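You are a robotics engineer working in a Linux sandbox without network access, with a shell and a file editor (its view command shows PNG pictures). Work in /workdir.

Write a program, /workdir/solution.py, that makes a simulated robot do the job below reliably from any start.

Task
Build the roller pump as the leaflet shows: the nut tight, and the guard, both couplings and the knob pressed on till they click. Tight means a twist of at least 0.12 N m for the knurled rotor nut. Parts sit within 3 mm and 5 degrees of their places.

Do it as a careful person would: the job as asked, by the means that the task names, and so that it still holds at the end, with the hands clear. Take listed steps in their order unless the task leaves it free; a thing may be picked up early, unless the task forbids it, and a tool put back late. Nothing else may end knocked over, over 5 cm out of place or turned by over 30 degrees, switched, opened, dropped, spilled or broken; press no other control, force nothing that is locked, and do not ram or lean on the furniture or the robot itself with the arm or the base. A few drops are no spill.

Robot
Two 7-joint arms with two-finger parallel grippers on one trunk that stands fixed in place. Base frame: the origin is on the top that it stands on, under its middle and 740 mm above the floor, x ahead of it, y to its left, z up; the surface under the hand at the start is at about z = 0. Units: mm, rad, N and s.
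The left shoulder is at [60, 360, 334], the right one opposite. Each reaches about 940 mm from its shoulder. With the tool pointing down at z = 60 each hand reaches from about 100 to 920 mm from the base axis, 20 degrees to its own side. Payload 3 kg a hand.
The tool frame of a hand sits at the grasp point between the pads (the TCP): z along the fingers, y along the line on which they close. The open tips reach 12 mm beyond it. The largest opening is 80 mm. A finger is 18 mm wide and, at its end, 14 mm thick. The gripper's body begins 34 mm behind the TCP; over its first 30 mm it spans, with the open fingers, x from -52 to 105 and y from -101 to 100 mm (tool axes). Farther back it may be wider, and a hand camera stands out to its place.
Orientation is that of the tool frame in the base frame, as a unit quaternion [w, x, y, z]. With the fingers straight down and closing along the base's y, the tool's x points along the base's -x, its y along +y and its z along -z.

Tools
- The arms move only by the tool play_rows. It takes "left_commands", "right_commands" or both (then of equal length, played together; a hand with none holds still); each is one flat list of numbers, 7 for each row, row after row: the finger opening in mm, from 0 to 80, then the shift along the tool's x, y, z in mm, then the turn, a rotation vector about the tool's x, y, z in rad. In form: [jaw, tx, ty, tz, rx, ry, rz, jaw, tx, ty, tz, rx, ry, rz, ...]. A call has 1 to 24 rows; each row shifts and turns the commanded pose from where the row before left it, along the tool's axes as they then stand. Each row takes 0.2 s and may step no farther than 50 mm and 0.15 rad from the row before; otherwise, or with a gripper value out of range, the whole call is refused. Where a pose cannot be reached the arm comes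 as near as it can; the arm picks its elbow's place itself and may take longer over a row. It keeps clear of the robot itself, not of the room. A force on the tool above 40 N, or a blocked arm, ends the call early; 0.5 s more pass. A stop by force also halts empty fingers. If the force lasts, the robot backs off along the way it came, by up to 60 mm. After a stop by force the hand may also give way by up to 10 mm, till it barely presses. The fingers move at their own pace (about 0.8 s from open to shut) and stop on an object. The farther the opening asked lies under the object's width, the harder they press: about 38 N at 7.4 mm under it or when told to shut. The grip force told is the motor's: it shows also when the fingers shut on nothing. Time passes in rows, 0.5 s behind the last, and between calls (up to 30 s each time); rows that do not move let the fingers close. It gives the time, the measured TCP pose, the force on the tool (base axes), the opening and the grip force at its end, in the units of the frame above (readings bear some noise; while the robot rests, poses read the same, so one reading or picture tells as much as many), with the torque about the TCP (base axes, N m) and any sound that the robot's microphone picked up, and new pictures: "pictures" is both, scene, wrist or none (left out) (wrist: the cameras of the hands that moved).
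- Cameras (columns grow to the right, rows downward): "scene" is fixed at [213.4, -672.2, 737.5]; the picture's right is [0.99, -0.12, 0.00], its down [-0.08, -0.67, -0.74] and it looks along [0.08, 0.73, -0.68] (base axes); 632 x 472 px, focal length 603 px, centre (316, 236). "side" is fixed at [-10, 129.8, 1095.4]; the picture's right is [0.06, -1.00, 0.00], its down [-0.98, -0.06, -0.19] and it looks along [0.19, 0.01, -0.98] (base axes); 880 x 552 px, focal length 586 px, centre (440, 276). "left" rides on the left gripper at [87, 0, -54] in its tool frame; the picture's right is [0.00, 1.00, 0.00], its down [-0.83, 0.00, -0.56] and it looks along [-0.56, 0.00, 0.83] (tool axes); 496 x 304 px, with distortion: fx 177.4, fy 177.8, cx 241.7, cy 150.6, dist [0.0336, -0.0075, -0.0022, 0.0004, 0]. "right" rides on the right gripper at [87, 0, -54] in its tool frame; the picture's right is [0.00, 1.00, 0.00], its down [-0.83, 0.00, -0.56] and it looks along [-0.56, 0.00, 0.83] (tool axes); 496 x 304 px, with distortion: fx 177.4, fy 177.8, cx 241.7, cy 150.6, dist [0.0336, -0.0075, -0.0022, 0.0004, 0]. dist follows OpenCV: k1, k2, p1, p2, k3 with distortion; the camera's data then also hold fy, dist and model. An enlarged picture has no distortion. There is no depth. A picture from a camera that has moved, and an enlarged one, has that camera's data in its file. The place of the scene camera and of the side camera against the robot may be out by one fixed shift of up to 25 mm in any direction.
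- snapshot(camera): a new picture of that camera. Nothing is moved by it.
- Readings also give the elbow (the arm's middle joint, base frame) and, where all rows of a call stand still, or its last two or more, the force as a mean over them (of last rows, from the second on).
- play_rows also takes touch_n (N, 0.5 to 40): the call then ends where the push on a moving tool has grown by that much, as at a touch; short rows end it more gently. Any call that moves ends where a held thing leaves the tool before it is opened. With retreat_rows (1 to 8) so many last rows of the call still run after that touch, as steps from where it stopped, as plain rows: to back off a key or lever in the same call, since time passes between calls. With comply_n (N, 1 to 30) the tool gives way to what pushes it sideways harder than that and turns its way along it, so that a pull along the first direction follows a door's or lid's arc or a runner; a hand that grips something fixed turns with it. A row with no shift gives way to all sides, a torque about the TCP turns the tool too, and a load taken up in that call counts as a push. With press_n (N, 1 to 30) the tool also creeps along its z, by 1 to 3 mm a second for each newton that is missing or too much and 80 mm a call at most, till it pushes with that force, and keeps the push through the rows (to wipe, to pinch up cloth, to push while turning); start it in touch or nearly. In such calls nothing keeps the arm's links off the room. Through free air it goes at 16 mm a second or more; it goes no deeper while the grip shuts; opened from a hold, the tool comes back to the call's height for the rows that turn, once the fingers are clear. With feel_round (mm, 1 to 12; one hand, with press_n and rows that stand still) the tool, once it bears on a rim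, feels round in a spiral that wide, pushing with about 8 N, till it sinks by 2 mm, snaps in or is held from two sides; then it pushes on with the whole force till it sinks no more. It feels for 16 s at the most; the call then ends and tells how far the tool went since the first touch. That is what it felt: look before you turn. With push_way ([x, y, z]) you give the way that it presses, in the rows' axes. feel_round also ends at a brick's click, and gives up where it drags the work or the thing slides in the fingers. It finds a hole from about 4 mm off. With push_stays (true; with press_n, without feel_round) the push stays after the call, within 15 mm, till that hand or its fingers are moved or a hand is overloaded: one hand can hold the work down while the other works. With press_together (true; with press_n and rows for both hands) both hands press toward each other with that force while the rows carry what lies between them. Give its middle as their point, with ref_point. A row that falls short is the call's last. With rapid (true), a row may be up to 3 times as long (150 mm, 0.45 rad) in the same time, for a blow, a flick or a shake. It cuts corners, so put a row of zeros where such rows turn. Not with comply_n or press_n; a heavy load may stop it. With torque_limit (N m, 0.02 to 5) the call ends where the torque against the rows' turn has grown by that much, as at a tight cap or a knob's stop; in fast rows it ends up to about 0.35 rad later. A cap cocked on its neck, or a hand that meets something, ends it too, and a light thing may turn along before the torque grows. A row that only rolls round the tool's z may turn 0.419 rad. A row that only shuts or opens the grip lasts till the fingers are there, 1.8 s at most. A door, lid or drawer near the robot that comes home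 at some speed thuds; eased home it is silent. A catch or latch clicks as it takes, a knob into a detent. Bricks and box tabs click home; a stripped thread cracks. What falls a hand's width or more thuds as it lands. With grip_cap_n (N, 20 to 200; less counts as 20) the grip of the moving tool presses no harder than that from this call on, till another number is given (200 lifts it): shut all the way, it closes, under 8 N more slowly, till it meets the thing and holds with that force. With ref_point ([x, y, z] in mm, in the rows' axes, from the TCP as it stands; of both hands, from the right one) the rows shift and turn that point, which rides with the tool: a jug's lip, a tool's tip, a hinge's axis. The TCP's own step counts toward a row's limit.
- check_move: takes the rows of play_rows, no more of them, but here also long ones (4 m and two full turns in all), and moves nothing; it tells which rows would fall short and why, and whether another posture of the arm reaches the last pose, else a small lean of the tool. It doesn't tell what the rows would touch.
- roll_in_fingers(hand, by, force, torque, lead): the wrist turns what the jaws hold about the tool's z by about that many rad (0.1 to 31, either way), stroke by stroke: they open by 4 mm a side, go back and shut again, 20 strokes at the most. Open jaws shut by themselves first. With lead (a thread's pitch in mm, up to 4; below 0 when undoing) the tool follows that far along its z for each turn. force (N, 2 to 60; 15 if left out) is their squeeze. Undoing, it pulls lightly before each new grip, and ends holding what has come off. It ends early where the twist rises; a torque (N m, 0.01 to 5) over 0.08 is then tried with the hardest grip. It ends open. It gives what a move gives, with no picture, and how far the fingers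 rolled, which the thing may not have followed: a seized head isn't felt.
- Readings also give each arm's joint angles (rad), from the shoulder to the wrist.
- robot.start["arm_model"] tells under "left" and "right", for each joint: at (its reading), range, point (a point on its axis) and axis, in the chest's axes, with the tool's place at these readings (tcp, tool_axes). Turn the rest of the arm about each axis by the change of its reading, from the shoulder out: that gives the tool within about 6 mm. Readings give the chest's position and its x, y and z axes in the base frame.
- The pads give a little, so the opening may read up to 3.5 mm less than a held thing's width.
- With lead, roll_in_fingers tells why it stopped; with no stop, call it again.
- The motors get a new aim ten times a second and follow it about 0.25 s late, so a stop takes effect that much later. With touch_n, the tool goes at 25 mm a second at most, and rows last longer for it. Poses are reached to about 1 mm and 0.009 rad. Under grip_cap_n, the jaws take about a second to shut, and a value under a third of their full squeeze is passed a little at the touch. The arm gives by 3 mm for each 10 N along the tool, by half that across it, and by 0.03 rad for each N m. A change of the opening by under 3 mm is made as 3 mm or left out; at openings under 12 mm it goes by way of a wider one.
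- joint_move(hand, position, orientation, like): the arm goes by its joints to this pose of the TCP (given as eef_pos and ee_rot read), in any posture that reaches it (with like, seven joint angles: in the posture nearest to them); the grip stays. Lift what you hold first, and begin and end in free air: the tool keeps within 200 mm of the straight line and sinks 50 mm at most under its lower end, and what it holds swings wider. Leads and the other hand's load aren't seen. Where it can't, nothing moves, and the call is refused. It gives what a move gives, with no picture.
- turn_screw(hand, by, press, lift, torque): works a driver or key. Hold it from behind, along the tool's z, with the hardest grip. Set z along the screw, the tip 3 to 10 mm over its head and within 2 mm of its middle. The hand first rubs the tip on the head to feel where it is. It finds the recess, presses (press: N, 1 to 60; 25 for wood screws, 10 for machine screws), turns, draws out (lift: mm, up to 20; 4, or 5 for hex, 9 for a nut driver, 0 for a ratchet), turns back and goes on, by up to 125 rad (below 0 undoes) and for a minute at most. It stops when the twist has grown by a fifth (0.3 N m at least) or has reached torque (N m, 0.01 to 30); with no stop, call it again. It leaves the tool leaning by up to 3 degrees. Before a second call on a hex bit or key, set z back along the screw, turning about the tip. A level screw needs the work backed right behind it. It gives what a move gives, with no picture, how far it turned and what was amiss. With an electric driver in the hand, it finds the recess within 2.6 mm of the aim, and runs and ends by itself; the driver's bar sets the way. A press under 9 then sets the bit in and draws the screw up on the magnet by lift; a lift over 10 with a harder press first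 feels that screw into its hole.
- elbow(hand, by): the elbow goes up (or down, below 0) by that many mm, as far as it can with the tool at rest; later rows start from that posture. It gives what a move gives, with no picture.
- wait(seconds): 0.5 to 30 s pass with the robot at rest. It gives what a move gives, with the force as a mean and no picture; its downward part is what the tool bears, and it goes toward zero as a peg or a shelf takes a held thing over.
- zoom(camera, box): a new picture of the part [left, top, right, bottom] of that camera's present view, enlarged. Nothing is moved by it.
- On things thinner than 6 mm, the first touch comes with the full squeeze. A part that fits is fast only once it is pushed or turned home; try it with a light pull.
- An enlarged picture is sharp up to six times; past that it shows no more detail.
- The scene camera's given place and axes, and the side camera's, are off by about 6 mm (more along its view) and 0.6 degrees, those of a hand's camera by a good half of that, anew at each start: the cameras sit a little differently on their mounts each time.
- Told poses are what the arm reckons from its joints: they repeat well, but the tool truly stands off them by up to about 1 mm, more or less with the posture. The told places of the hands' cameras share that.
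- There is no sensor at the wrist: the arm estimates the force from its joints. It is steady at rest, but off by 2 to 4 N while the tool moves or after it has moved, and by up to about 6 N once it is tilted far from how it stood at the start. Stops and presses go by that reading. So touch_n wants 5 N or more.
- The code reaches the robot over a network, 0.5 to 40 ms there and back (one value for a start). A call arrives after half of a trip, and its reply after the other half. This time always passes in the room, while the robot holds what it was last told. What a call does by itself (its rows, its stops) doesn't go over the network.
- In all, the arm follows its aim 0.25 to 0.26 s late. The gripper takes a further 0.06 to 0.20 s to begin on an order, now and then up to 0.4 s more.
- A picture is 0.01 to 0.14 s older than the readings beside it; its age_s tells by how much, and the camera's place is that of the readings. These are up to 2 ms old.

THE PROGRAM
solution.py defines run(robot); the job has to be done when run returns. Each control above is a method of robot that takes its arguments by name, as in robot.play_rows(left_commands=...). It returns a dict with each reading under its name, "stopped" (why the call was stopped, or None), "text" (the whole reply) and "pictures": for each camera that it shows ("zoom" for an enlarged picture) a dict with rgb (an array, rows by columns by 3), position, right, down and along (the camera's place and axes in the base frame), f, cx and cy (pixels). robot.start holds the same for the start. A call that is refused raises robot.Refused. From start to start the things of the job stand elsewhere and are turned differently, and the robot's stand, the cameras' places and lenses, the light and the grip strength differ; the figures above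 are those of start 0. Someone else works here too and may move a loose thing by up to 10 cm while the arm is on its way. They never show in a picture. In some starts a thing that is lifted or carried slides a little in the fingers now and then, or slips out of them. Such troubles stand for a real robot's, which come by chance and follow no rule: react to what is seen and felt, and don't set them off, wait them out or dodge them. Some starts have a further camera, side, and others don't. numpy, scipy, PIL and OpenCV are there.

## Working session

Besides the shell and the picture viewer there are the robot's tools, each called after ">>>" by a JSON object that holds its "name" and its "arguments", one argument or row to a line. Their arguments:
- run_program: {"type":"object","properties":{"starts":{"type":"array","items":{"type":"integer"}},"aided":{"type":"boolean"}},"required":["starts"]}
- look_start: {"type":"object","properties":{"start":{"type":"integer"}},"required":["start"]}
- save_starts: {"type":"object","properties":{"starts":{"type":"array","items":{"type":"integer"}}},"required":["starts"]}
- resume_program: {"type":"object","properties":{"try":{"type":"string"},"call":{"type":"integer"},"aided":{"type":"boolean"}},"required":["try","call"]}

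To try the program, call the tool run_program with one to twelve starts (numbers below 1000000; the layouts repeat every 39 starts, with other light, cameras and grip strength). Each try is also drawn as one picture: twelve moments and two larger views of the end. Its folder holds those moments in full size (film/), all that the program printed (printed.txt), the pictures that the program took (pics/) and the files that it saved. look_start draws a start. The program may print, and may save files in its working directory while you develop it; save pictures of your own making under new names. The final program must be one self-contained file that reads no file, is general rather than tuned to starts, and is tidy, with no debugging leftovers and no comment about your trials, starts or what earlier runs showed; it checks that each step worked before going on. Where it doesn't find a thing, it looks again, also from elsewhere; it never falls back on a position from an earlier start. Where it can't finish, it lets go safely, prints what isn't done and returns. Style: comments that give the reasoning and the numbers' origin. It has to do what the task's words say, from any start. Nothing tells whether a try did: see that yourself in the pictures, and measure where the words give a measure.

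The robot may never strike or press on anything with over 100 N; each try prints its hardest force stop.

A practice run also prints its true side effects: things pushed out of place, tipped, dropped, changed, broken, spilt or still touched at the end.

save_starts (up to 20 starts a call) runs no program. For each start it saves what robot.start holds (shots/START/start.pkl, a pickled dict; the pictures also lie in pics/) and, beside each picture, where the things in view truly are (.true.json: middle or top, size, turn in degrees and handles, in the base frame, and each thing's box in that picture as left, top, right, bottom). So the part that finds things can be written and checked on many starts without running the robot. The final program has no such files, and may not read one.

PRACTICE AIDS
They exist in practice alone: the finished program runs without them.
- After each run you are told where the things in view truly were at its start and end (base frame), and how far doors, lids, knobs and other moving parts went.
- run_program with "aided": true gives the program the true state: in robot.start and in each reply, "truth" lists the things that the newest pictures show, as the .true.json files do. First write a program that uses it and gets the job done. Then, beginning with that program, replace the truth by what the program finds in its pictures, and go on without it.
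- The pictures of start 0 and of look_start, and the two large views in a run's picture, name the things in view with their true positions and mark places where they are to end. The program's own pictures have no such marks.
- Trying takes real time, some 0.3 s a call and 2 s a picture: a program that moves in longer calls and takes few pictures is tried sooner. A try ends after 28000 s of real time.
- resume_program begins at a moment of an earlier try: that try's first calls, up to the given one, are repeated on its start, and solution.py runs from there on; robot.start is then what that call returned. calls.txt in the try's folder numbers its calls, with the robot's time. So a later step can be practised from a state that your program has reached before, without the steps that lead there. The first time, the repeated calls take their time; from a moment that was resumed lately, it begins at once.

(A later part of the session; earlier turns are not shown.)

```bash
cd /workdir; cat src/87_handling.py
```

```text
# ---------------------------------------------------------------------------------------------
# Taking things up and putting them down
# ---------------------------------------------------------------------------------------------

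class Mishap(Exception):
    """One try at a step went wrong; it may be tried again."""


@dataclass
class Plan:
    cost: float
    arm: Arm
    thing: Thing
    grip: Grip
    goal: np.ndarray  # the part's pose where it is let go


def unseen(arm, tool, kind, place, scene):
    """The share of a part that the scene hides from the hand's camera."""
    eye = apply(tool, arm.camera.mount[:3, 3])
    return hidden_by(scene, apply(place, kind.hull[::7]), eye).mean()


def resting_at(spots, kind, turned):
    """Poses at the spots, facing any way, of a part that is tipped like that; and their costs."""
    rest = kind.resting(pose(axes=turned[:3, :3]))
    return (np.array([upright(*point, yaw) @ rest for point, _ in spots for yaw in ROUND[::2]]),
            np.repeat([cost for _, cost in spots], 12))


class Handling(Bench):
    def __init__(self, robot):
        super().__init__(robot)
        self.carried = None  # the plan for the part that is in the fingers
        self.takers = self.arms  # the arms that have the part's seat in easy reach
        self.failed = []  # errands that went wrong with this part

    def dislike(self, arm, tools):
        """A cost for each tool pose that is like one where this arm has already failed."""
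        costs = np.zeros(len(tools))
        for change in (tools - tool for other, tool in self.failed if other is arm):
            alike = np.maximum(1 - norm(change[:, :3, :3].reshape(-1, 9)), 0)  # up to 40 degrees
            costs += (norm(change[:, :3, 3]) < 100) * (1 + 3 * alike)
        return costs

    def options(self, arm, thing, grips, goals_for):
        """Plans for bringing the thing to a goal that touch nothing, with a guess at their cost.

        `goals_for(arm, grip)` gives the poses in which the thing may end, and a cost for each.
        """
        plans, scene, kind = [], self.scene(arm, thing), thing.kind
        takes = np.array([thing.place @ grip.tool for grip in grips])
        for cost, i in ranked(arm, takes, [grip.width + SPARE for grip in grips], self.scene(arm),
                              [grip.cost for grip in grips] + self.dislike(arm, takes)):
            grip = grips[i]
            goals, costs = goals_for(arm, grip)
            puts = goals @ grip.tool
            cost += 5 * unseen(arm, takes[i], kind, thing.place, scene) + (arm is not self.busy)
            for more, j in ranked(arm, puts, grip.width + RELEASE, scene,
                                  costs + self.dislike(arm, puts))[:3]:
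                more += 3 * unseen(arm, puts[j], kind, goals[j], scene)
                plans.append(Plan(cost + more, arm, thing, grip, goals[j]))
        return plans

    def choose(self, thing, grips, height, goals_for, most=np.inf):
        """The easiest plan for either arm, if it costs less than `most`, else None.

        The part comes down on its goal from that height.
        """
        @functools.cache
        def taking(arm, grip):
            path = descent(thing.place @ grip.tool)
            poses = between(path[0], path[1:3], 12, 1)
            if clearance(poses, grip.width + SPARE, self.scene(arm)).min() < 1:
                return TOO_MUCH
            return self.space(arm, work=[thing.place]).easiest(path)[1]

        plans = [plan for arm in self.arms if grips
                 for plan in self.options(arm, thing, grips, goals_for)]
        best, least = None, most
        for plan in sorted(plans, key=lambda plan: plan.cost):
            if plan.cost + (best is not None) > least:
                break
            strain, put = taking(plan.arm, plan.grip), plan.goal @ plan.grip.tool
            if strain < min(TOO_MUCH, least - plan.cost):
                space = self.space(plan.arm, work=[thing.place, plan.goal])
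                more = space.easiest([shift(z=height) @ put, put])[1]
                if more < min(TOO_MUCH, least - plan.cost - strain):
                    best, least = plan, plan.cost + strain + more
        note('  plan', *((best.arm.side, best.cost, least, thing.middle, best.goal[:3, 3], best.grip.width, best.grip.cost, np.pi - lean(best.goal @ best.grip.tool)) if best else ('none', len(plans))))  #DEV
        return best

    def doubt(self, thing, reason, trust=0.8):
        """The mishap to raise where a thing wasn't as it had been seen; it is looked for again."""
        self.doubted.append((thing, trust))
        self.loose = []
        return Mishap(f"the {thing.kind.name} {reason}")

    def confirm(self, arm, thing):
        """Look closely at a thing and correct its pose; returns the view."""
        kind, scene = thing.kind, self.scene(arm, thing)
        TAG[0] = 'pick ' + kind.name; STATE['place'] = thing.place  #DEV
        view = arm.look(ball(thing.middle, kind.radius + 16))
        seen = settle(kind, thing.place, view, 6, scene)
        note('  hover', seen.middle - thing.middle, seen.score)  #DEV
        # From afar it may have seemed the other way up, or turned another way.
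        other = recognise(kind, view, colours(view, scene), seen.middle * [1, 1, 0], scene)
        if other and other.score > max(seen.score + 0.05, 0.45):
            thing.place = other.place
            raise Mishap(f"the {kind.name} does not lie as it seemed to")
        if seen.score < 0.45:
            raise self.doubt(thing, "is not where it was seen", 0.3)
        thing.place = seen.place
        return view

    def pick(self, plan):
        """Take the thing up; its pose in the tool frame is left in the arm's `hold`."""
        arm, thing, grip, kind = plan.arm, plan.thing, plan.grip, plan.thing.kind
        self.use(arm, thing.place, plan.goal)
        if not self.go(arm, *descent(thing.place @ grip.tool), jaw=grip.width + SPARE):
            raise Mishap(f"the {kind.name} could not be reached")
        views, scene = [self.confirm(arm, thing)], self.scene(arm, thing)
        take = thing.place @ grip.tool
        arm.move(backed(take, 35))
        if arm.ease(backed(take, 12)) or arm.ease(take) and not arm.is_at(take, 2):
            raise self.doubt(thing, "or something near it was in the hand's way")
        STATE['place'] = thing.place  #DEV
        views.append(arm.look(ball(thing.middle, kind.radius + 12)))
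        turns = 0.03 if kind.period or thing.lying else 0
        place = fit(kind.solids, thing.place, views, (1, 1, 1, 0, 0, turns), 1.5, scene,
                    about=shift(*thing.middle))
        note('  down', place[:3, 3] - thing.place[:3, 3], [round(support(kind.solids, place, [v], scene), 2) for v in views], (inverse(take) @ arm.tool)[:3, 3])  #DEV
        arm.set_jaw(0)
        note('  gripped', arm.width, arm.joints)  #DEV
        if not grip.holds(arm):
            arm.set_jaw(grip.width + SPARE)
            raise self.doubt(thing, "was not between the fingers")
        # The pads bring the part to their middle, and its faces in line with theirs.
        askew = inverse(arm.tool) @ place @ grip.tool
        arm.hold = (shift(askew[0, 3], 0, askew[2, 3]) @ turn(y=rotation_vector(askew)[1])
                    @ inverse(grip.tool))
        self.loose.remove(thing)
        self.carried = plan
        arm.move(backed(arm.aim, LIFT), step=20)
        self.feel()

    def feel(self):
        """Make sure that the carried part is still between the fingers."""
        plan = self.carried
        if not plan.grip.holds(plan.arm) or plan.arm.lost_load:
            self.carried, self.parted = None, plan.arm.tool[:3, 3]
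            self.loose = []  # it may have knocked other things about
            raise Mishap(f"the {plan.thing.kind.name} slipped out of the fingers")

    def carry(self, place, height):
        """Bring the carried part to that height over a pose; returns whether it got there."""
        arm, kind = self.carried.arm, self.carried.thing.kind
        put = place @ inverse(arm.hold)
        arrived = self.go(arm, shift(z=height) @ put, put, load=apply(arm.hold, kind.hull))
        self.feel()
        return arrived

    def lower(self, place, step):
        """Ease the carried part to that pose; returns whether it got there without a touch."""
        arm = self.carried.arm
        stopped = arm.ease(place @ inverse(arm.hold), step)
        self.feel()
        return not stopped

    def let_go(self):
        """Open the fingers a little and draw back till the camera sees the whole part."""
        arm = self.busy
        if self.carried:
            arm.set_jaw(max(self.carried.grip.width + RELEASE, arm.width))
        self.carried, self.parted = None, arm.tool[:3, 3]
        arm.move(shift(z=35) @ arm.aim, step=15)
        arm.move(arm.aim @ shift(z=-30), jaw=max(arm.jaw + 26, 45), rest=3)

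    def spots(self, arm, thing):
        """A few points of bare table for a thing, in easy reach for what follows; with costs."""
        def strain(arm):
            """Easy reach is 360 to 580 mm from the shoulder, and well in front of the mast."""
            beyond = np.abs(norm(points[:, :2] - arm.shoulder[:2]) - 470) - 110
            return np.maximum(beyond, 0) / 30 + np.maximum(220 - points[:, 0], 0) / 120

        points = self.floor.reshape(-1, 3)
        room = np.minimum(self.bare.ravel(), gap(self.scene(arm, thing), points + 4 * UP))
        room -= thing.kind.radius
        # The hand is 200 mm wide and, at a low grip, lower than the pump.
        from_pump = gap([(BASE, self.base[arm])], points + 4 * UP)
        way = norm(points - thing.middle)
        costs = (np.maximum(60 - room, 0) / 10 + np.maximum(130 - from_pump, 0) / 20 + way / 300
                 + strain(arm) + np.min([strain(taker) for taker in self.takers], 0))
        costs[(room < 15) | (way < 40)] = 1000
        best = []
        for _ in range(5):
            best.append((points[costs.argmin()] + self.table(arm) * UP, costs.min()))
            costs[norm(points - best[-1][0]) < 50] += 1000
        return best

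    def staging(self, arm, thing):
        """Poses for a thing that is set down as it rests now, and what each costs then and next."""
        goals, costs = resting_at(self.spots(arm, thing), thing.kind, thing.place)
        grips = tipping_grips(thing) or grips_for(thing, UPRIGHT)
        takes = np.array([goal @ grip.tool for goal in goals for grip in grips])
        onward = np.full(len(goals), 12.0)
        for taker in self.takers if grips else ():
            for cost, i in ranked(taker, takes, max(grip.width for grip in grips) + SPARE,
                                  self.scene(taker, thing)):
                onward[i // len(grips)] = min(onward[i // len(grips)], cost)
        return goals, costs + onward

    def put_down(self, goals):
        """Set the carried part down at the first of the poses in reach, else where it is."""
        arm, kind = self.carried.arm, self.carried.thing.kind
        any(self.carry(goal, LIFT) for goal in goals)
        place = arm.aim @ arm.hold
        place = shift(z=self.table(arm) + SKIN - apply(place, kind.hull)[:, 2].min()) @ place
        if self.lower(shift(z=12) @ place, 4):
            self.lower(shift(z=-1) @ place, 1.5)
        arm.move(shift(z=0.5) @ arm.tool)  # else the finger tips would sink on to the table
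        self.let_go()
        self.loose = []  # it may topple or roll, so it has to be looked for

    def fetch(self, thing):
        """Move a part to where it can be taken properly; one that has fallen over is tipped up."""
        spots = {arm: self.spots(arm, thing) for arm in self.arms}
        plan = self.choose(
            thing, tipping_grips(thing), LIFT,
            lambda arm, grip: resting_at(spots[arm], thing.kind, tipped(thing, grip)))
        goals = {arm: self.staging(arm, thing) for arm in self.arms if not plan}
        # In the last resort, plans may cut into KEEP_OFF: check_move has the last word on them.
        for stances, most, leeway in (([], 12, 0), (CRAMPED, np.inf, 0), (CRAMPED, np.inf, 10)):
            if not plan:
                for arm in self.arms:
                    arm.leeway = leeway
                grips = grips_for(thing, LEANING + REACHING + stances)
                if thing.kind.period or lean(thing.place) > 0.1:
                    grips += rough_grips(thing, LEANING + REACHING + stances)
                plan = self.choose(thing, grips, LIFT, lambda arm, _: goals[arm], most)
        if not plan:
            raise self.doubt(thing, "is where no hand can get at it", 0.55)
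        self.pick(plan)
        self.put_down([plan.goal, thing.place])

    def free_hands(self):
        """After a mishap: rise clear, and put a part that is still held on the table."""
        arm = self.busy
        arm.move(backed(arm.aim, LIFT), step=10)
        if self.carried:
            self.feel()
            thing, grip = self.carried.thing, self.carried.grip
            goals, costs = self.staging(arm, thing)
            best = ranked(arm, goals @ grip.tool, grip.width + RELEASE, self.scene(arm), costs)
            self.put_down([*(goals[i] for _, i in best[:3]), thing.place])
```

```bash
cd /workdir; cat src/80_bench.py src/85_grips.py
```

```text
# ---------------------------------------------------------------------------------------------
# The bench: both arms, and what is known of the table
# ---------------------------------------------------------------------------------------------

class Unfinished(Exception):
    """The job can't be carried on; the text says why."""


# Places (x, y on the arm's own side) from which a camera looks straight down from 510 mm. The
# first shows the whole work area; the others show what the pump or the fingers hid from there.
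LOOKOUTS = [(410, 230), (370, -20), (400, 470), (270, 60)]
HIGH = 420.0  # the hand's height at the lookouts, well over the leaflets
PARTS = [rotor, roller, plate, nut, cassette, guard, knob, inlet, outlet]


def parking(arm, work=()):
    """A posture out at the arm's side, where the other arm can pass it on its way to work.

    The shoulder is widest across the arm, so the arm points away from a place of work close by.
    """
    distance, bearing, _ = min((arm.polar(place) for place in work), default=(np.inf, 0, 0))
    bearing = np.clip(arm.outward * bearing + HALF, 1.2, 2.6) if distance < 300 else 1.2
    return np.array([arm.linkage.sense * arm.outward * bearing, *TUCKED[1:]])


class Bench:
    def __init__(self, robot):
        self.robot = robot
        self.arms = [Arm(robot, side) for side in ("left", "right")]
        self.busy = None  # the arm that is at work
        self.fixed = [wall([]), ([block(200, 2000, 0, 280)], shift(620))]  # till leaflets are seen
        self.base = {}  # the base's pose as each arm reckons it; they differ by a millimetre
        self.loose = []  # things on the table
        self.doubted = []  # sightings that came to nothing, each with the trust that is left in it
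        self.parted = None  # where the part that is being fitted last left the fingers
        self.errand = None  # the arm that was last sent somewhere, and the pose it was sent to
        self.floor = grid(*WORK_AREA, 10, 0)
        self.bare = None  # for each point of that grid, how far round it the table is bare
        self.built = [Thing(base, pose())]  # the pump so far, placed in the base's frame

    def part_of_pump(self, kind):
        return next(thing for thing in self.built if thing.kind is kind)

    def scene(self, arm, *without):
        """All that could be touched or hide something, as a list of (solids, pose)."""
        scene = list(self.fixed)
        if arm in self.base:
            scene += [(thing.kind.solids, self.base[arm] @ thing.place)
                      for thing in self.built if thing not in without]
        return scene + [(thing.kind.solids, thing.place)
                        for thing in self.loose if thing not in without]

    def table(self, arm):
        """The table's height as this arm reckons it."""
        return self.base[arm][2, 3] - DECK

    def space(self, arm, opening=80.0, load=(), work=()):
        """The arm's surroundings as they are, or as they will be for work at those places."""
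        other, = (each for each in self.arms if each is not arm)
        posture = parking(other, work) if work else other.joints
        return Space(arm, self.scene(arm), bulk(other, posture[None])[0], opening, load)

    def go(self, arm, goal, *onward, jaw=None, load=()):
        """Go through free air to the goal; returns whether the onward poses can follow from there.

        Rows let the upper arm and the forearm roll round by and by. Where that would cramp the
        arm, it goes by its joints instead; with a load it is slower to do so, as that goes higher.
        """
        self.errand = arm, goal
        arm.jaw = arm.jaw if jaw is None else jaw
        space = self.space(arm, max(arm.jaw, arm.width), load)
        posture, strain = space.easiest([goal, *onward])
        path = space.route(goal, onward, min(strain + (6 if len(load) else 2), TOO_MUCH))
        note('   go', arm.side, goal[:3, 3], strain, 'rows' if path else ('swing', posture))  #DEV
        # A load goes at 100 mm a second, so that it isn't thrown far if it slips.
        stopped = path and arm.move(*path, step=20 if len(load) else 40, rest=1)
        if stopped and "robot's body" not in stopped:
            return False
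        by_rows = path and arm.is_at(goal, 15)
        if not (by_rows or strain < TOO_MUCH and space.swing(posture)):
            return False
        if not arm.is_at(goal, 2.5):  # after a stop, the aim is known only to a degree or so
            arm.move(goal, rest=1)
        return arm.is_at(goal, 4) and (by_rows or arm.reaches([goal, *onward], space.opening))

    def use(self, arm, *work):
        """Park the other arm, out of this one's way."""
        self.busy = arm
        for other in self.arms:
            posture = parking(other, work)
            if other is not arm and np.abs(other.joints - posture).max() > 0.2:
                if not self.space(other).swing(posture):
                    self.go(other, other.linkage.tools(posture))

    def overlook(self, arm, lookout):
        """Go to a lookout; returns the whole view and four enlarged quarters, or nothing."""
        x, y = lookout[0], arm.outward * lookout[1]
        # The hand leans by as much as the camera is tilted on it.
        if not self.go(arm, hand_pose((x, y, HIGH), tilt=0.65), jaw=80):
            return []
        views = [arm.look(ball((x, y, 0), 900))]
        for ahead, aside in itertools.product((120, 420), (y - 170, y + 170)):
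            corners = grid((ahead - 160, aside - 200), (ahead + 160, aside + 200), 80, 0)
            views.append(arm.look(corners.reshape(-1, 3)))
        return views

    def survey(self):
        """Find the leaflets and the base, calibrate both cameras on it, then find the parts."""
        TAG[0] = 'survey'  #DEV
        for arm in self.arms:  # the hands may start close together, so each goes to its own side
            arm.move(shift(z=HIGH - arm.aim[2, 3]) @ arm.aim,
                     pose((LOOKOUTS[0][0], arm.shoulder[1], HIGH), arm.aim[:3, :3]))
        views = [view for arm in self.arms for view in self.overlook(arm, LOOKOUTS[0])]
        leaflets = find_leaflets(views[::5])
        self.fixed = [wall(leaflets), *((LEAFLET, place) for place in leaflets)]
        views = [view for k, view in enumerate(views) if k % 5]
        for lookout, arm in itertools.product(LOOKOUTS[1:], self.arms):
            found = sightings([base], views, self.fixed + ROBOT)
            if found and found[0].score > 0.55:
                break
            self.use(arm)
            views += self.overlook(arm, lookout)[1:]
        else:
            raise Unfinished("the pump's base was not found")
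        self.base = {arm: found[0].place for arm in self.arms}
        for arm in self.arms:
            self.use(arm, self.base[arm])
            if not (self.calibrate(arm) or self.calibrate(arm)):
                raise Unfinished(f"the {arm.side} camera could not be calibrated on the base")
        self.take_stock(views)

    def circle(self, arm, middle, radius, count):
        """Views of a place on the pump from all round, the hand leaning this way and that."""
        views = []
        bearing = np.arctan2(*(middle - arm.shoulder)[1::-1])
        choices = list(itertools.product((0, -0.3, 0.3), (-0.3, 0, 0.3, 0.6)))
        for k, twist in enumerate(np.linspace(-2.1, 2.1, count) + arm.wrist_middle):
            # The place lies 100 mm beyond the finger tips, a little towards the camera.
            tools = [hand_pose(middle, bearing - twist + yaw, tilt) @ shift(-25, 0, -110)
                     for yaw, tilt in choices]
            liking = [abs(yaw) + 3 * abs(tilt - (0.6 if k % 2 else -0.3)) for yaw, tilt in choices]
            for _, index in ranked(arm, tools, 80, self.scene(arm), liking)[:5]:
                if self.go(arm, tools[index], jaw=80):
                    views.append(arm.look(ball(middle, radius)))
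                    break
        return views

    def calibrate(self, arm):
        """Find how the hand's camera truly sits, from views of the base; returns whether it did.

        An error of the mount turns with the hand while the base stays put, which tells the two
        apart; the leaning views do so for the error along the tool.
        """
        TAG[0] = 'calibrate'  #DEV
        place = self.base[arm]
        views = self.circle(arm, apply(place, (15, 0, 0)), 85, 6)
        if len(views) < 3:
            return False
        offsets = []
        for view in views:
            # The camera may be 15 mm out. Along its view, that shows only in the ring's size.
            tries = [fit(BASE, slide(BASE, shift(*view.pose[:3, 2] * depth) @ place, view, 16),
                         [view], (5, 5, 5, 0, 0, 0.05), 3) for depth in range(-15, 16, 6)]
            seen = max(tries, key=lambda each: support(BASE, each, [view]))
            offsets += list(seen[:3, 3] - place[:3, 3])
        system = np.vstack([np.hstack([np.eye(3), -view.pose[:3, :3]]) for view in views])
        error = np.linalg.solve(system.T @ system + 0.01 * np.eye(6), system.T @ offsets)
        arm.camera.mount = arm.camera.mount @ shift(*error[3:])
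        self.base[arm] = fit(BASE, shift(*error[:3]) @ place, views, (2, 2, 2, 0.003, 0.003, 0.03),
                             2.5, mount_freedom=(2, 2, 2, 0.01, 0.01, 0.01))
        note('calibrated', arm.side, len(views), 'first', error, 'mount', (inverse(arm.camera.told) @ arm.camera.mount)[:3, 3], np.degrees(rotation_vector(inverse(arm.camera.told) @ arm.camera.mount)), 'base', self.base[arm][:3, 3], np.degrees(heading(self.base[arm])), [round(support(BASE, self.base[arm], [view]), 2) for view in views])  #DEV
        return support(BASE, self.base[arm], views) > 0.6

    def take_stock(self, views):
        """Find the parts that are still to be fitted, and the bare places, in these views."""
        arm, fitted = self.arms[0], [thing.kind for thing in self.built]
        self.loose = []
        scene = self.scene(arm) + ROBOT
        wanted = [kind for kind in PARTS if fitted.count(kind) < (4 if kind is roller else 1)]
        self.loose = sightings(wanted, views, scene)
        wood = np.zeros(self.floor.shape[:2], bool)
        for view in views:
            seen = shows(view, self.floor.reshape(-1, 3), scene).reshape(wood.shape)
            covered = view.sample(colours(view, scene)["not wood"], view.project(self.floor))
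            wood |= seen & (covered == 0)
        cells = cv2.distanceTransform(np.pad(np.uint8(wood), 1), cv2.DIST_L2, 5)
        self.bare = 10 * cells[1:-1, 1:-1]
        note('loose', *[f'{t.kind.name[:3]}{t.middle[0]:.0f},{t.middle[1]:.0f}' + ('L' if t.lying else 'U' if lean(t.place) > 2 else '') + f':{t.score:.2f}' for t in self.loose])  #DEV

    def trust(self, thing):
        """1 for a fresh sighting, and less for each time that it has already come to nothing."""
        return np.prod([left for other, left in self.doubted
                        if other.kind is thing.kind and norm(other.middle - thing.middle) < 10])

    def seek(self, kind):
        """The likeliest loose part of a kind. While there is none or a doubtful one, look again."""
        def belief(thing):
            near = self.parted is not None and norm(thing.middle[:2] - self.parted[:2]) < 150
            return thing.score * (1.5 if near else 1) * self.trust(thing)

        def best():
            return max((thing for thing in self.loose if thing.kind is kind), key=belief,
                       default=None)

        views = []
        for lookout in LOOKOUTS:
            if best() and self.trust(best()) > 0.5:
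                break
            TAG[0] = 'seek'  #DEV
            for arm in self.arms:
                self.use(arm)
                views += self.overlook(arm, lookout)[1:]
            self.take_stock(views)
        if not best() or self.trust(best()) < 0.02:
            raise Unfinished(f"no {kind.name} was found that could be taken")
        return best()


# ---------------------------------------------------------------------------------------------
# Grips
# ---------------------------------------------------------------------------------------------

ROUND = np.arange(24) * WHOLE / 24
SQUARE, EITHER_WAY = ROUND[::6], ROUND[::12]
SPARE = 12.0  # the jaws come this much wider than the part
RELEASE = 4.0  # and let go this much wider, since there is little room on the pump
LIFT = 60.0  # a carried part's foot passes over the tallest loose part, the 49 mm cassette

# A stance is the hand's tilt, how far it hangs back so that only the pads' tips take the part, and
# how far it stays up. Beyond the leaning ones the hand meets the table.
UPRIGHT = [(0, 0, 0)]
LEANING = [(tilt, 0, 0) for tilt in (-0.45, -0.25, 0, 0.3, 0.55, 0.7, 0.85)]
REACHING = [(-0.45, 6, 0), (0.85, 5, 0), (1.0, 0, 2), (1.0, 4, 2)]
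CRAMPED = list(itertools.product((-0.45, -0.25, -0.1, 0.1, 0.3, 0.55, 0.85), (0, 3, 6), (2, 4, 6)))
TIP_OVER = 1.28  # from the first leaning stance to the last; from there a part falls on by itself


@dataclass
class Pinch:
    """Two opposite faces of a part that the pads can take."""
    width: float
    span: tuple  # the heights between which the pads may lie
    yaws: np.ndarray  # the hand's turns against the part
    at: tuple = (0, 0)
    cost: float = 0.0


PINCHES = {
    rotor: [Pinch(13.8, (10, 26), SQUARE), Pinch(48, (1.4, 8), SQUARE, cost=1)],
    roller: [Pinch(20, (3, 15), ROUND)],
    plate: [Pinch(48, (1.4, 6.6), SQUARE)],
    nut: [Pinch(24, (3, 14), ROUND)],
    # By the block, either way across, or by the wall above the hose.
    cassette: [Pinch(52, (24, 39), EITHER_WAY, (60, 0)),
               Pinch(32, (29, 39), EITHER_WAY + QUARTER, (58, 0), 1),
               *(Pinch(6, (29, 39), EITHER_WAY + QUARTER + yaw, 45 * turn(z=yaw)[:2, 0], 3)
                 for yaw in ROUND[4:21:2])],
    guard: [Pinch(36, (10, 23), ROUND)],
    knob: [Pinch(26, (3, 15), ROUND)],
    # Leaning pads reach 13 mm below their middle, so they take a coupling by its body's top.
    inlet: [Pinch(17, (3, 22), ROUND)],
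    outlet: [Pinch(17, (3, 22), ROUND)]}


@dataclass(eq=False)
class Grip:
    """A tool pose in the frame of a part, the part's width there, and how little it is liked."""
    tool: np.ndarray
    width: float
    cost: float
    rough: bool = False  # the pads meet no faces, so the part turns as they close

    def holds(self, arm):
        """Whether the jaws stand at the part's width, less the millimetre that the pads give."""
        return (5 if self.rough else self.width - 3.5) < arm.width < self.width + 1.5


def grip_pose(point, yaw, stance):
    """The tool pose that has the pads over the point, and their lowest corner level with it.

    A pad is taken as a square of 18 mm, with its middle 3 mm beyond the TCP.
    """
    tilt, back, up = stance
    up += 9 * (np.cos(tilt) + abs(np.sin(tilt)))
    return (upright(*point, yaw) @ shift(np.copysign(back, tilt), 0, up)
            @ hand_pose((0, 0, 0), 0, tilt) @ shift(z=-3))


def stance_cost(stance):
    tilt, back, up = stance
    return abs(tilt) + (back + up) / 2


def lowest_grip(thing):
    """The height down to which the pads may come: just clear of what the thing rests on."""
    return apply(thing.place, thing.kind.hull)[:, 2].min() - SKIN + 1.4


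def grips_for(thing, stances):
    """All ways to take the thing by two faces as it rests, with the jaws level."""
    grips, lowest = [], lowest_grip(thing)
    for pinch in PINCHES[thing.kind]:
        ends = apply(thing.place, [(*pinch.at, z) for z in pinch.span])
        point = *ends.mean(0)[:2], max(ends[:, 2].min() - 9 * thing.lying, lowest)
        for yaw, stance in itertools.product(pinch.yaws, stances):
            x, y, z = (thing.place @ turn(z=yaw))[:3, 1]
            if abs(z) < 0.1:
                tool = inverse(thing.place) @ grip_pose(point, np.arctan2(-x, y), stance)
                grips.append(Grip(tool, pinch.width, pinch.cost + stance_cost(stance)))
    return grips


def rough_grips(thing, stances):
    """Ways to take the whole thing between the jaws, from any side."""
    grips, hull = [], apply(thing.place, thing.kind.hull)
    for yaw in ROUND:
        seen = apply(turn(z=-yaw), hull)
        low, high = seen.min(0), seen.max(0)
        point = *apply(turn(z=yaw), (low + high) / 2)[:2], lowest_grip(thing)
        width = high[1] - low[1] + 2 * SKIN
        if width + SPARE <= 80:
            grips += [Grip(inverse(thing.place) @ grip_pose(point, yaw, stance), width,
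                           3 + stance_cost(stance), rough=True) for stance in stances]
    return grips


def tipped(thing, grip):
    """The thing's pose once the hand has leaned over from this grip to the other side."""
    tool = thing.place @ grip.tool
    return tool @ turn(y=-np.copysign(TIP_OVER, tool[2, 0])) @ inverse(grip.tool)


def tipping_grips(thing):
    """The grips with which a part that has fallen over can be tipped back by one face."""
    return [grip for grip in grips_for(thing, (LEANING[0], LEANING[-1]))
            if lean(tipped(thing, grip)) < lean(thing.place) - 1]


def backed(tool, distance):
    """The pose that far over the tool's; or behind it, where the hand lies low, as in a nook."""
    return tool @ shift(z=-distance) if HALF - lean(tool) > 0.95 else shift(z=distance) @ tool


def descent(take):
    """The poses that lead to a grip and away. From the first, the camera has a clear view of it."""
    return [backed(take, 35) @ shift(z=-45), backed(take, 35), take, backed(take, LIFT)]
```

```bash
cd /workdir; grep -n "outlet coupling$" runs/054_start86/log.txt | head; awk '/v174 ?\]/{f=1} f' runs/054_start86/log.txt | cut -c1-260 | grep -v "   go " | head -150
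```

```text
377:[1883s v172] outlet coupling
387:[1903s v174] outlet coupling
[1896s v174]   down [-0.08 -0.06  0.38] [0.88, 0.81] [-0.3   0.01 -0.15]
[1897s v174]   gripped 16.00 [ 1.01  0.55 -0.2   2.25  0.32  1.07  0.02]
[1902s v174]     #855 play_rows [301.0, 51.9, 130.0] heard: thud | stop 6 (left hand): the held thing left the tool
[1902s v174]   MISHAP the outlet coupling slipped out of the fingers
[1903s v174] outlet coupling
[1903s v174]    swing right 0.00 0.00 2
[1911s v179]    swing left 0.00 0.00 4
[1924s v184] loose out295,124L:0.74 inl321,-387L:0.59
[1924s v184]   plan right 7.72 8.80 [294.9  123.81   8.35] [ 190.51 -139.49   87.28] 17 0.45 1.12
[1925s v184]    swing right 0.00 128.36 4
[1931s v184]    hop off [-0.13  0.    0.13 -0.    0.01 -0.   -0.  ]
[1935s v185]   hover [-0.57 -0.22  0.  ] 0.76
[1940s v186]   down [-1.6  -0.13  1.29] [0.87, 0.83] [-0.68 -0.17  0.57]
[1941s v186]   gripped 15.80 [ 1.75  0.68 -0.59  2.29 -0.57  0.11  1.76]
[1950s v187]   measure 26.10 held [-0.38 -0.   -0.43] 0.16 0.82
[1950s v187]   host [0.41 0.21 0.01] 0.01 0.01 0.91
[1953s v188]   measure 15.10 held [-0.02 -0.02  0.02] 0.00 0.77
[1953s v188]   host [0.26 0.04 0.02] -0.01 -0.01 0.91
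[1957s v188]     #901 play_rows [196.1, -142.0, 105.9] stop 5 (right hand): touch
[1957s v188]   passed 8.40 [ 0.1  -0.06  7.06] [-0.6  2.2 10.2]
[1958s v188]     push 105.80 104.90 [-1.22  2.07 12.05]
[1960s v188]     push 105.40 103.90 [-1.79  1.65 14.75]
[1963s v188]     push 104.50 102.90 [-2.24  1.68 16.55]
[1965s v188]     push 104.00 101.90 [-2.81  1.46 18.17]
[1967s v188]     push 103.90 100.90 [-2.98  1.29 19.24]
[1969s v188]     push 103.30 99.90 [-3.52  0.82 21.78]
[1972s v188]     push 100.90 98.90 [-3.22  2.04 16.98]
[1974s v188]     #909 play_rows [196.4, -141.9, 100.9] heard: snap
[1974s v188]     push 100.90 97.90 [-3.35  1.55 20.38]
[1981s v189]   check [ 0.15 -0.32  4.68] 0.65 0.63 True
[1988s v189]     #919 play_rows [198.3, -143.3, 105.3] stop 3 (right hand): touch
[1991s v189]     push 105.10 104.30 [0.48 2.02 6.44]
[1994s v189]     push 104.70 103.30 [0.34 1.96 9.21]
[1996s v189]     push 104.60 102.30 [-0.15  0.97 13.77]
[1999s v189]     push 104.30 101.30 [-0.35  0.34 17.53]
[2002s v189]     push 104.30 100.30 [-0.5   0.26 18.6 ]
[2005s v189]     push 104.20 99.30 [-0.68 -0.09 22.48]
[2008s v189]   pressed [-0.35 -0.21  3.26] [0.8 1.7 7.1]
[2011s v190]   check [ 0.06 -0.01  4.05] 0.29 0.69 True
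[2018s v190]     #935 play_rows [198.1, -143.2, 105.4] stop 3 (right hand): touch
[2020s v190]     push 105.40 104.40 [ 0.46  2.1  13.64]
[2022s v190]     push 105.30 103.40 [ 0.05  1.66 17.8 ]
[2024s v190]     push 105.30 102.40 [-0.32  1.29 21.75]
[2027s v190]   pressed [-0.3  -0.24  4.23] [1.  2.5 9.4]
[2031s v191]   check [0.04 0.01 3.61] 0.31 0.68 True
[2031s v191] inlet coupling
[2031s v191]   plan none 3
[2031s v191]   plan none 0
[2038s v191]   plan right 3.88 4.45 [ 320.65 -387.5     8.35] [361.12  32.86   9.22] 17 0.55 0.55
[2045s v192]   hover [0.46 1.33 0.  ] 0.89
[2050s v193]   down [ 0.21 -0.04  1.18] [0.36, 0.85] [-0.09 -0.38 -0.72]
[2051s v193]   gripped 16.00 [ 0.71  0.36 -0.6   2.77  0.01  0.59 -0.38]
[2072s v193] inlet coupling
[2073s v193]    swing right 142.14 0.00 5
[2088s v198]    swing left 0.00 0.00 2
[2101s v203] loose inl347,39L:0.79
[2102s v203]   plan none 5
[2102s v203]   plan right 2.62 3.52 [347.38  38.8    8.35] [348.   106.78   3.09] 17 0.85 0.43
[2107s v204]   hover [ 0.4  -0.73  0.  ] 0.74
[2110s v205]   down [-0.24  0.23  1.64] [0.71, 0.88] [ 0.28 -0.15 -0.17]
[2111s v205]   gripped 15.80 [ 0.41  0.84  0.79  2.15 -1.52  1.41 -0.33]
[2124s v205] inlet coupling
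[2126s v205]    swing right 138.07 0.00 5
[2141s v210]    swing left 0.00 0.00 3
[2154s v215] loose inl348,106:0.61
[2155s v215]   plan left 6.62 6.62 [347.77 105.6   14.5 ] [ 159.66 -139.44   87.28] 17 0.00 0.00
[2155s v215]    swing right 0.00 0.00 4
[2167s v216]   hover [-1.28 -0.51  0.  ] 0.77
[2171s v217]   down [-0.14  0.48  0.73] [0.8, 0.68] [-0.77  0.22  0.2 ]
[2172s v217]   gripped 15.80 [ 0.26  0.41  0.29  2.65 -0.83  0.15  0.04]
[2181s v218]   measure 27.60 held [ 0.09 -0.17  1.31] 0.06 0.62
[2182s v218]   host [-0.12  0.81 -0.09] -0.03 -0.03 0.56
[2185s v219]   measure 14.00 held [ 0.11 -0.02 -0.03] 0.05 0.65
[2185s v219]   host [ 0.46  0.43 -0.12] 0.01 -0.01 0.39
[2188s v219]     #1052 play_rows [159.7, -139.4, 109.4] stop 5 (left hand): touch
[2188s v219]   passed 8.40 [0.38 0.4  6.97] [0.2 1.4 2.7]
[2190s v219]     push 109.40 108.40 [0.29 1.53 3.48]
[2192s v219]     push 108.90 107.40 [-0.18  2.2   6.22]
[2193s v219]     push 108.50 106.40 [-0.14  2.63  8.22]
[2195s v219]     push 108.40 105.40 [-0.2   2.95  9.  ]
[2196s v219]     push 107.40 104.40 [-0.06  3.01  9.83]
[2198s v219]     push 107.10 103.40 [ 2.2   2.54 11.1 ]
[2200s v219]     push 106.50 102.40 [ 1.22  4.37 13.45]
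[2201s v219]     push 106.50 101.40 [ 2.2   1.3  13.89]
[2203s v219]     push 106.10 100.40 [ 2.27  2.27 16.5 ]
[2205s v219]     #1062 play_rows [159.3, -140.2, 102.7] heard: snap
[2205s v219]     push 102.70 99.40 [ 1.65 -0.03 10.39]
[2207s v219]     push 102.50 98.40 [ 1.39  1.2  13.92]
[2210s v219]     push 102.50 97.40 [ 1.12  2.25 17.06]
[2213s v219]     push 102.30 96.40 [ 0.88  2.84 19.  ]
[2216s v219]     push 102.30 95.40 [ 0.83  2.94 19.66]
[2224s v220]   check [-0.64  0.39  0.97] 5.54 0.26 True
[2234s v223]   check again 0.46
[2242s v223]     #1085 play_rows [160.4, -138.5, 106.9] stop 3 (left hand): touch
[2244s v223]     push 106.80 105.90 [2.43 1.3  3.94]
[2246s v223]     push 106.80 104.90 [2.19 2.2  6.66]
[2248s v223]     push 106.80 103.90 [1.95 3.08 9.39]
[2250s v223]     push 106.80 102.90 [ 3.61  2.83 11.71]
[2252s v223]     push 106.80 101.90 [ 2.91  1.39 13.85]
[2255s v223]     push 106.70 100.90 [ 2.64  2.21 16.63]
[2258s v223]     push 106.70 99.90 [ 2.44  3.24 19.47]
[2261s v223]   pressed [1.03 0.11 4.62] [2.4 1.7 4.2]
[2266s v224]   check [-0.52  0.32  2.24] 5.68 0.35 True
[2277s v227]   check again 0.43
[2279s v227]    swing left 20.44 0.00 7
[2287s v227]    swing right 0.00 0.00 1
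```

```bash
cd /workdir; ls runs/054_start86 | grep -v pkl; cat dev/show.py; cat dev/lib.py; cat src/30_parts.py
```

```text
calls.txt
film
film.png
log.txt
pics
printed.txt
solution.py
trace.txt
exec(open('/workdir/dev/lib.py').read())
def show(run, nums, out, scale=1, cols=3):
    ims=[]
    for n in nums:
        v=load(f'runs/{run}/v{n:03d}.pkl'); d=v.d; im=None
        tag=d['tag']; kind={k.name:k for k in PARTS}.get(tag.split(' ',1)[-1])
        im=bgr(v)
        if scale!=1: im=cv2.resize(im,None,fx=scale,fy=scale,interpolation=cv2.INTER_CUBIC)
        if kind and tag.startswith('gate'): im=draw(v,kind.solids,v.tool@d['hold'],im,scale=scale)
        elif kind: im=draw(v,kind.solids,d['place'],im,scale=scale)
        cv2.putText(im,f'{n} {tag}',(5,15),0,0.5,(255,255,255),1); ims.append(im)
    h=max(i.shape[0] for i in ims); w=max(i.shape[1] for i in ims)
    M=np.zeros((h*((len(ims)+cols-1)//cols),w*cols,3),np.uint8)
    for k,i in enumerate(ims): M[k//cols*h:k//cols*h+i.shape[0],k%cols*w:k%cols*w+i.shape[1]]=i
    cv2.imwrite(out,M)
if __name__=='__main__':
    show(sys.argv[1],[int(a) for a in sys.argv[2:]],'/tmp/show.png')
"""Loads the program's own code for offline use, plus helpers."""
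import sys, glob, pickle, json, os, time, subprocess
import numpy as np, cv2
np.set_printoptions(precision=2, suppress=True, linewidth=200)
sys.path.insert(0, '/workdir/dev')
from mont import mont
_src = ''
import re
for _f in sorted(glob.glob('/workdir/src/*.py')):
    _t = ''
    for _l in open(_f):
        if '#DEV' in _l:
            _c, _r = _l.split('#DEV', 1)
            _l = re.match(r' *', _c).group() + (_r.strip() or 'pass') + '\n'
        _t += _l
    exec(compile(_t, _f, 'exec'))
class Cam: pass
def load(path, camera=None):
    d = pickle.load(open(path, 'rb'))
    if camera is None:
        camera = Cam(); camera.mount = d['mount'].copy(); camera.told = d['told']
    v = View(d['picture'], d['tool'], camera, [(fingers(d['width']), d['tool'])]); v.d = d; v.path = path
    return v
def loadrun(run, tag=None, side=None):
    out = []
    for p in sorted(glob.glob(f'/workdir/runs/{run}/v*.pkl')):
        v = load(p)
        if (tag is None or tag in v.d['tag']) and side in (None, v.d['side']): out.append(v)
    return out
def truth(start):
    things = {}
    for p in glob.glob(f'/workdir/shots/{start % 39}/pics/*.true.json'):
        for th in json.load(open(p))['things']: things[(th['name'], tuple(th['centre']))] = th
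    return list(things.values())
def bgr(v): return v.rgb[:, :, ::-1].copy()
def draw(v, solids, place, im=None, scene=(), colour=(0, 255, 0), scale=1):
    if im is None:
        im = bgr(v)
        if scale != 1: im = cv2.resize(im, None, fx=scale, fy=scale, interpolation=cv2.INTER_CUBIC)
    P, _ = v.edges(solids, place, scene)
    for u in (v.project(P) + 0.5) * scale - 0.5: cv2.circle(im, tuple(np.round(u * 16).astype(int)), 10, colour, -1, cv2.LINE_AA, 4)
    return im

# ---------------------------------------------------------------------------------------------
# The pump. Sizes are the parts' own, in mm; each frame lies in the middle of the part's foot.
# ---------------------------------------------------------------------------------------------

PINS = [(17, 17), (-17, 17), (-17, -17), (17, -17)]
PORTS = {"inlet coupling": (61.2, -15.5), "outlet coupling": (61.2, 15.5)}
KNOB_SHAFT = (94.0, -36.0)
DECK = 46.0  # height of the base's top; the base's frame lies on it, x towards the lugs

RING = Solid([(38.4, 0), (42, 0), (42, 4.4), (41.4, 5), (39, 5), (38.4, 4.4)])
LUGS = [block(7.8, 2.3, 0, 6, corner=1, at=(62, side * 29.05)) for side in (-1, 1)]
SHAFT = [block(3.9, 3.9, 0, 25), post(3, 25, 48.2, bevel=1.2)]
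BOX = [block(90, 56, -DECK, 0, corner=3, at=(22, 0), drawn=False),
       block(112, 12, -DECK, 3 - DECK, at=(22, 0), drawn=False),  # its two tabs and their bolts
       *(post(5, 3 - DECK, 6 - DECK, at=(x, 0), drawn=False) for x in (-79, 123))]
DIAL = [post(5.8, 0, 2.2, bevel=0.4, at=KNOB_SHAFT), post(3, 2.2, 13.5, bevel=1.2, at=KNOB_SHAFT)]
BASE = [RING, *LUGS, *SHAFT, *DIAL, *BOX]

ROTOR = [block(24, 24, 0, 8, corner=7, lines=(2,)), block(6.9, 6.9, 8, 26.6, lines=(2,)),
         *(post(2.9, 8, 32.7, bevel=1.2, at=pin) for pin in PINS)]
ROLLER = [Solid([(3.2, 0), (9.5, 0), (10, 0.5), (10, 17.5), (9.5, 18), (4.3, 18), (3.2, 16.9)],
                lines=(3, 4, 5, 6))]
PLATE = [block(24, 24, 0, 8, corner=7, lines=(2,)),
         *(mark(3.65, 8, at=at) for at in [(0, 0), *PINS])]
NUT = [Solid([(0, 0), (7, 0), (7, 3.7), (12.05, 3.7), (12.05, 14), (0, 14)], lines=(4,)),
       mark(3.4, 14)]
CASSETTE = [tube(42.9, 48, 0, 39.5, lines=(2, 3)),
            block(13.8, 25.9, 0, 39, corner=1, at=(60, 0), lines=(2,)),
            *(post(10, 39, 40.4, at=port, lines=(2,)) for port in PORTS.values()),
            *(post(4, 40.4, 48.8, bevel=1.2, at=port) for port in PORTS.values())]
# The guard is clear; only a band round its rim and a ring round its handle show.
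GUARD = [post(48, 0, 7.4, drawn=False, opaque=False), tube(45.8, 48, 5.7, 7.4),
         post(18, 7.4, 23.4, drawn=False, opaque=False), tube(16.5, 18, 21.7, 22.7)]
KNOB = [post(13.1, 0, 17.4, bevel=1.4), mark(10, 17.5)]
COUPLING = [Solid([(0, 0), (8.05, 0), (8.5, 0.45), (8.5, 13), (7.5, 14), (0, 14)], lines=(3,)),
            Solid([(0, 14), (2.95, 14), (2.95, 18), (4, 18), (2.95, 23), (4, 23), (2.8, 29),
                   (0, 29)], lines=(6,)), mark(1.7, 29)]


@dataclass(eq=False)
class Kind:
    """What is known of a part before it is seen."""
    name: str
    solids: list
    colour: str
    band: tuple  # inner and outer radius and height of the patch of that colour, seen from above
    period: float  # the turn about its z after which it looks the same; 0 if it is round
    leans: tuple = (0,)  # how far it is tipped in each way that it can rest, the usual one first
    tinted: int = 2  # how many of its solids, from the first on, have the colour

    def __post_init__(self):
        self.height = max(solid.high for solid in self.solids)
        self.radius = max(norm(solid.at) + norm(solid.core) + solid.radius for solid in self.solids)
        self.cloud = np.vstack([solid.filling() for solid in self.solids[:self.tinted]])
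        self.hull = np.vstack([solid.filling() for solid in self.solids
                               if solid.high - solid.low > SKIN])
        self.rests = [self.resting(turn(y=angle)) for angle in self.leans]

    def resting(self, turned):
        """The part's pose if, so turned, it lies on the table with its middle over the origin."""
        x, y, _ = apply(turned, (0, 0, self.cloud[:, 2].mean()))
        return shift(-x, -y, SKIN - apply(turned, self.hull)[:, 2].min()) @ turned


@dataclass(eq=False)
class Thing:
    """A part where it was seen, with the share of its outline that the picture bore out."""
    kind: Kind
    place: np.ndarray
    score: float = 1.0

    @property
    def middle(self):
        return apply(self.place, [0, 0, self.kind.height / 2])

    @property
    def lying(self):
        return 0.5 < lean(self.place) < 2.6


QUARTER, HALF, WHOLE = np.pi / 2, np.pi, 2 * np.pi
base = Kind("pump base", BASE, "dark", (38, 43, DECK + 3), WHOLE, tinted=3)
# On its side, the rotor rests on an edge of its plate and on the tips of two pins.
rotor = Kind("rotor", ROTOR, "orange", (0, 24, 7), QUARTER, (0, QUARTER + 0.17, HALF))
roller = Kind("roller", ROLLER, "grey", (0, 11, 14), 0, (0, QUARTER), tinted=1)
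plate = Kind("plate", PLATE, "yellow", (0, 24, 6), QUARTER, (0, QUARTER), tinted=1)
nut = Kind("nut", NUT, "dark", (0, 12, 10), 0, (0, QUARTER, HALF), tinted=1)
cassette = Kind("cassette", CASSETTE, "teal", (38, 52, 30), WHOLE)
guard = Kind("guard", GUARD, "grey", (0, 47, 8), 0, tinted=1)
knob = Kind("knob", KNOB, "grey", (0, 13, 12), 0, (0, QUARTER, HALF), tinted=1)
inlet = Kind("inlet coupling", COUPLING, "blue", (0, 10, 9), 0, (QUARTER, 0))
outlet = Kind("outlet coupling", COUPLING, "red", (0, 10, 9), 0, (QUARTER, 0))
```

```bash
cd /workdir; export OMP_NUM_THREADS=1; python3 dev/show.py 054_start86 187 188 189 190 191 218 219 220 222 223 224 226
```

```text
(no output)
```

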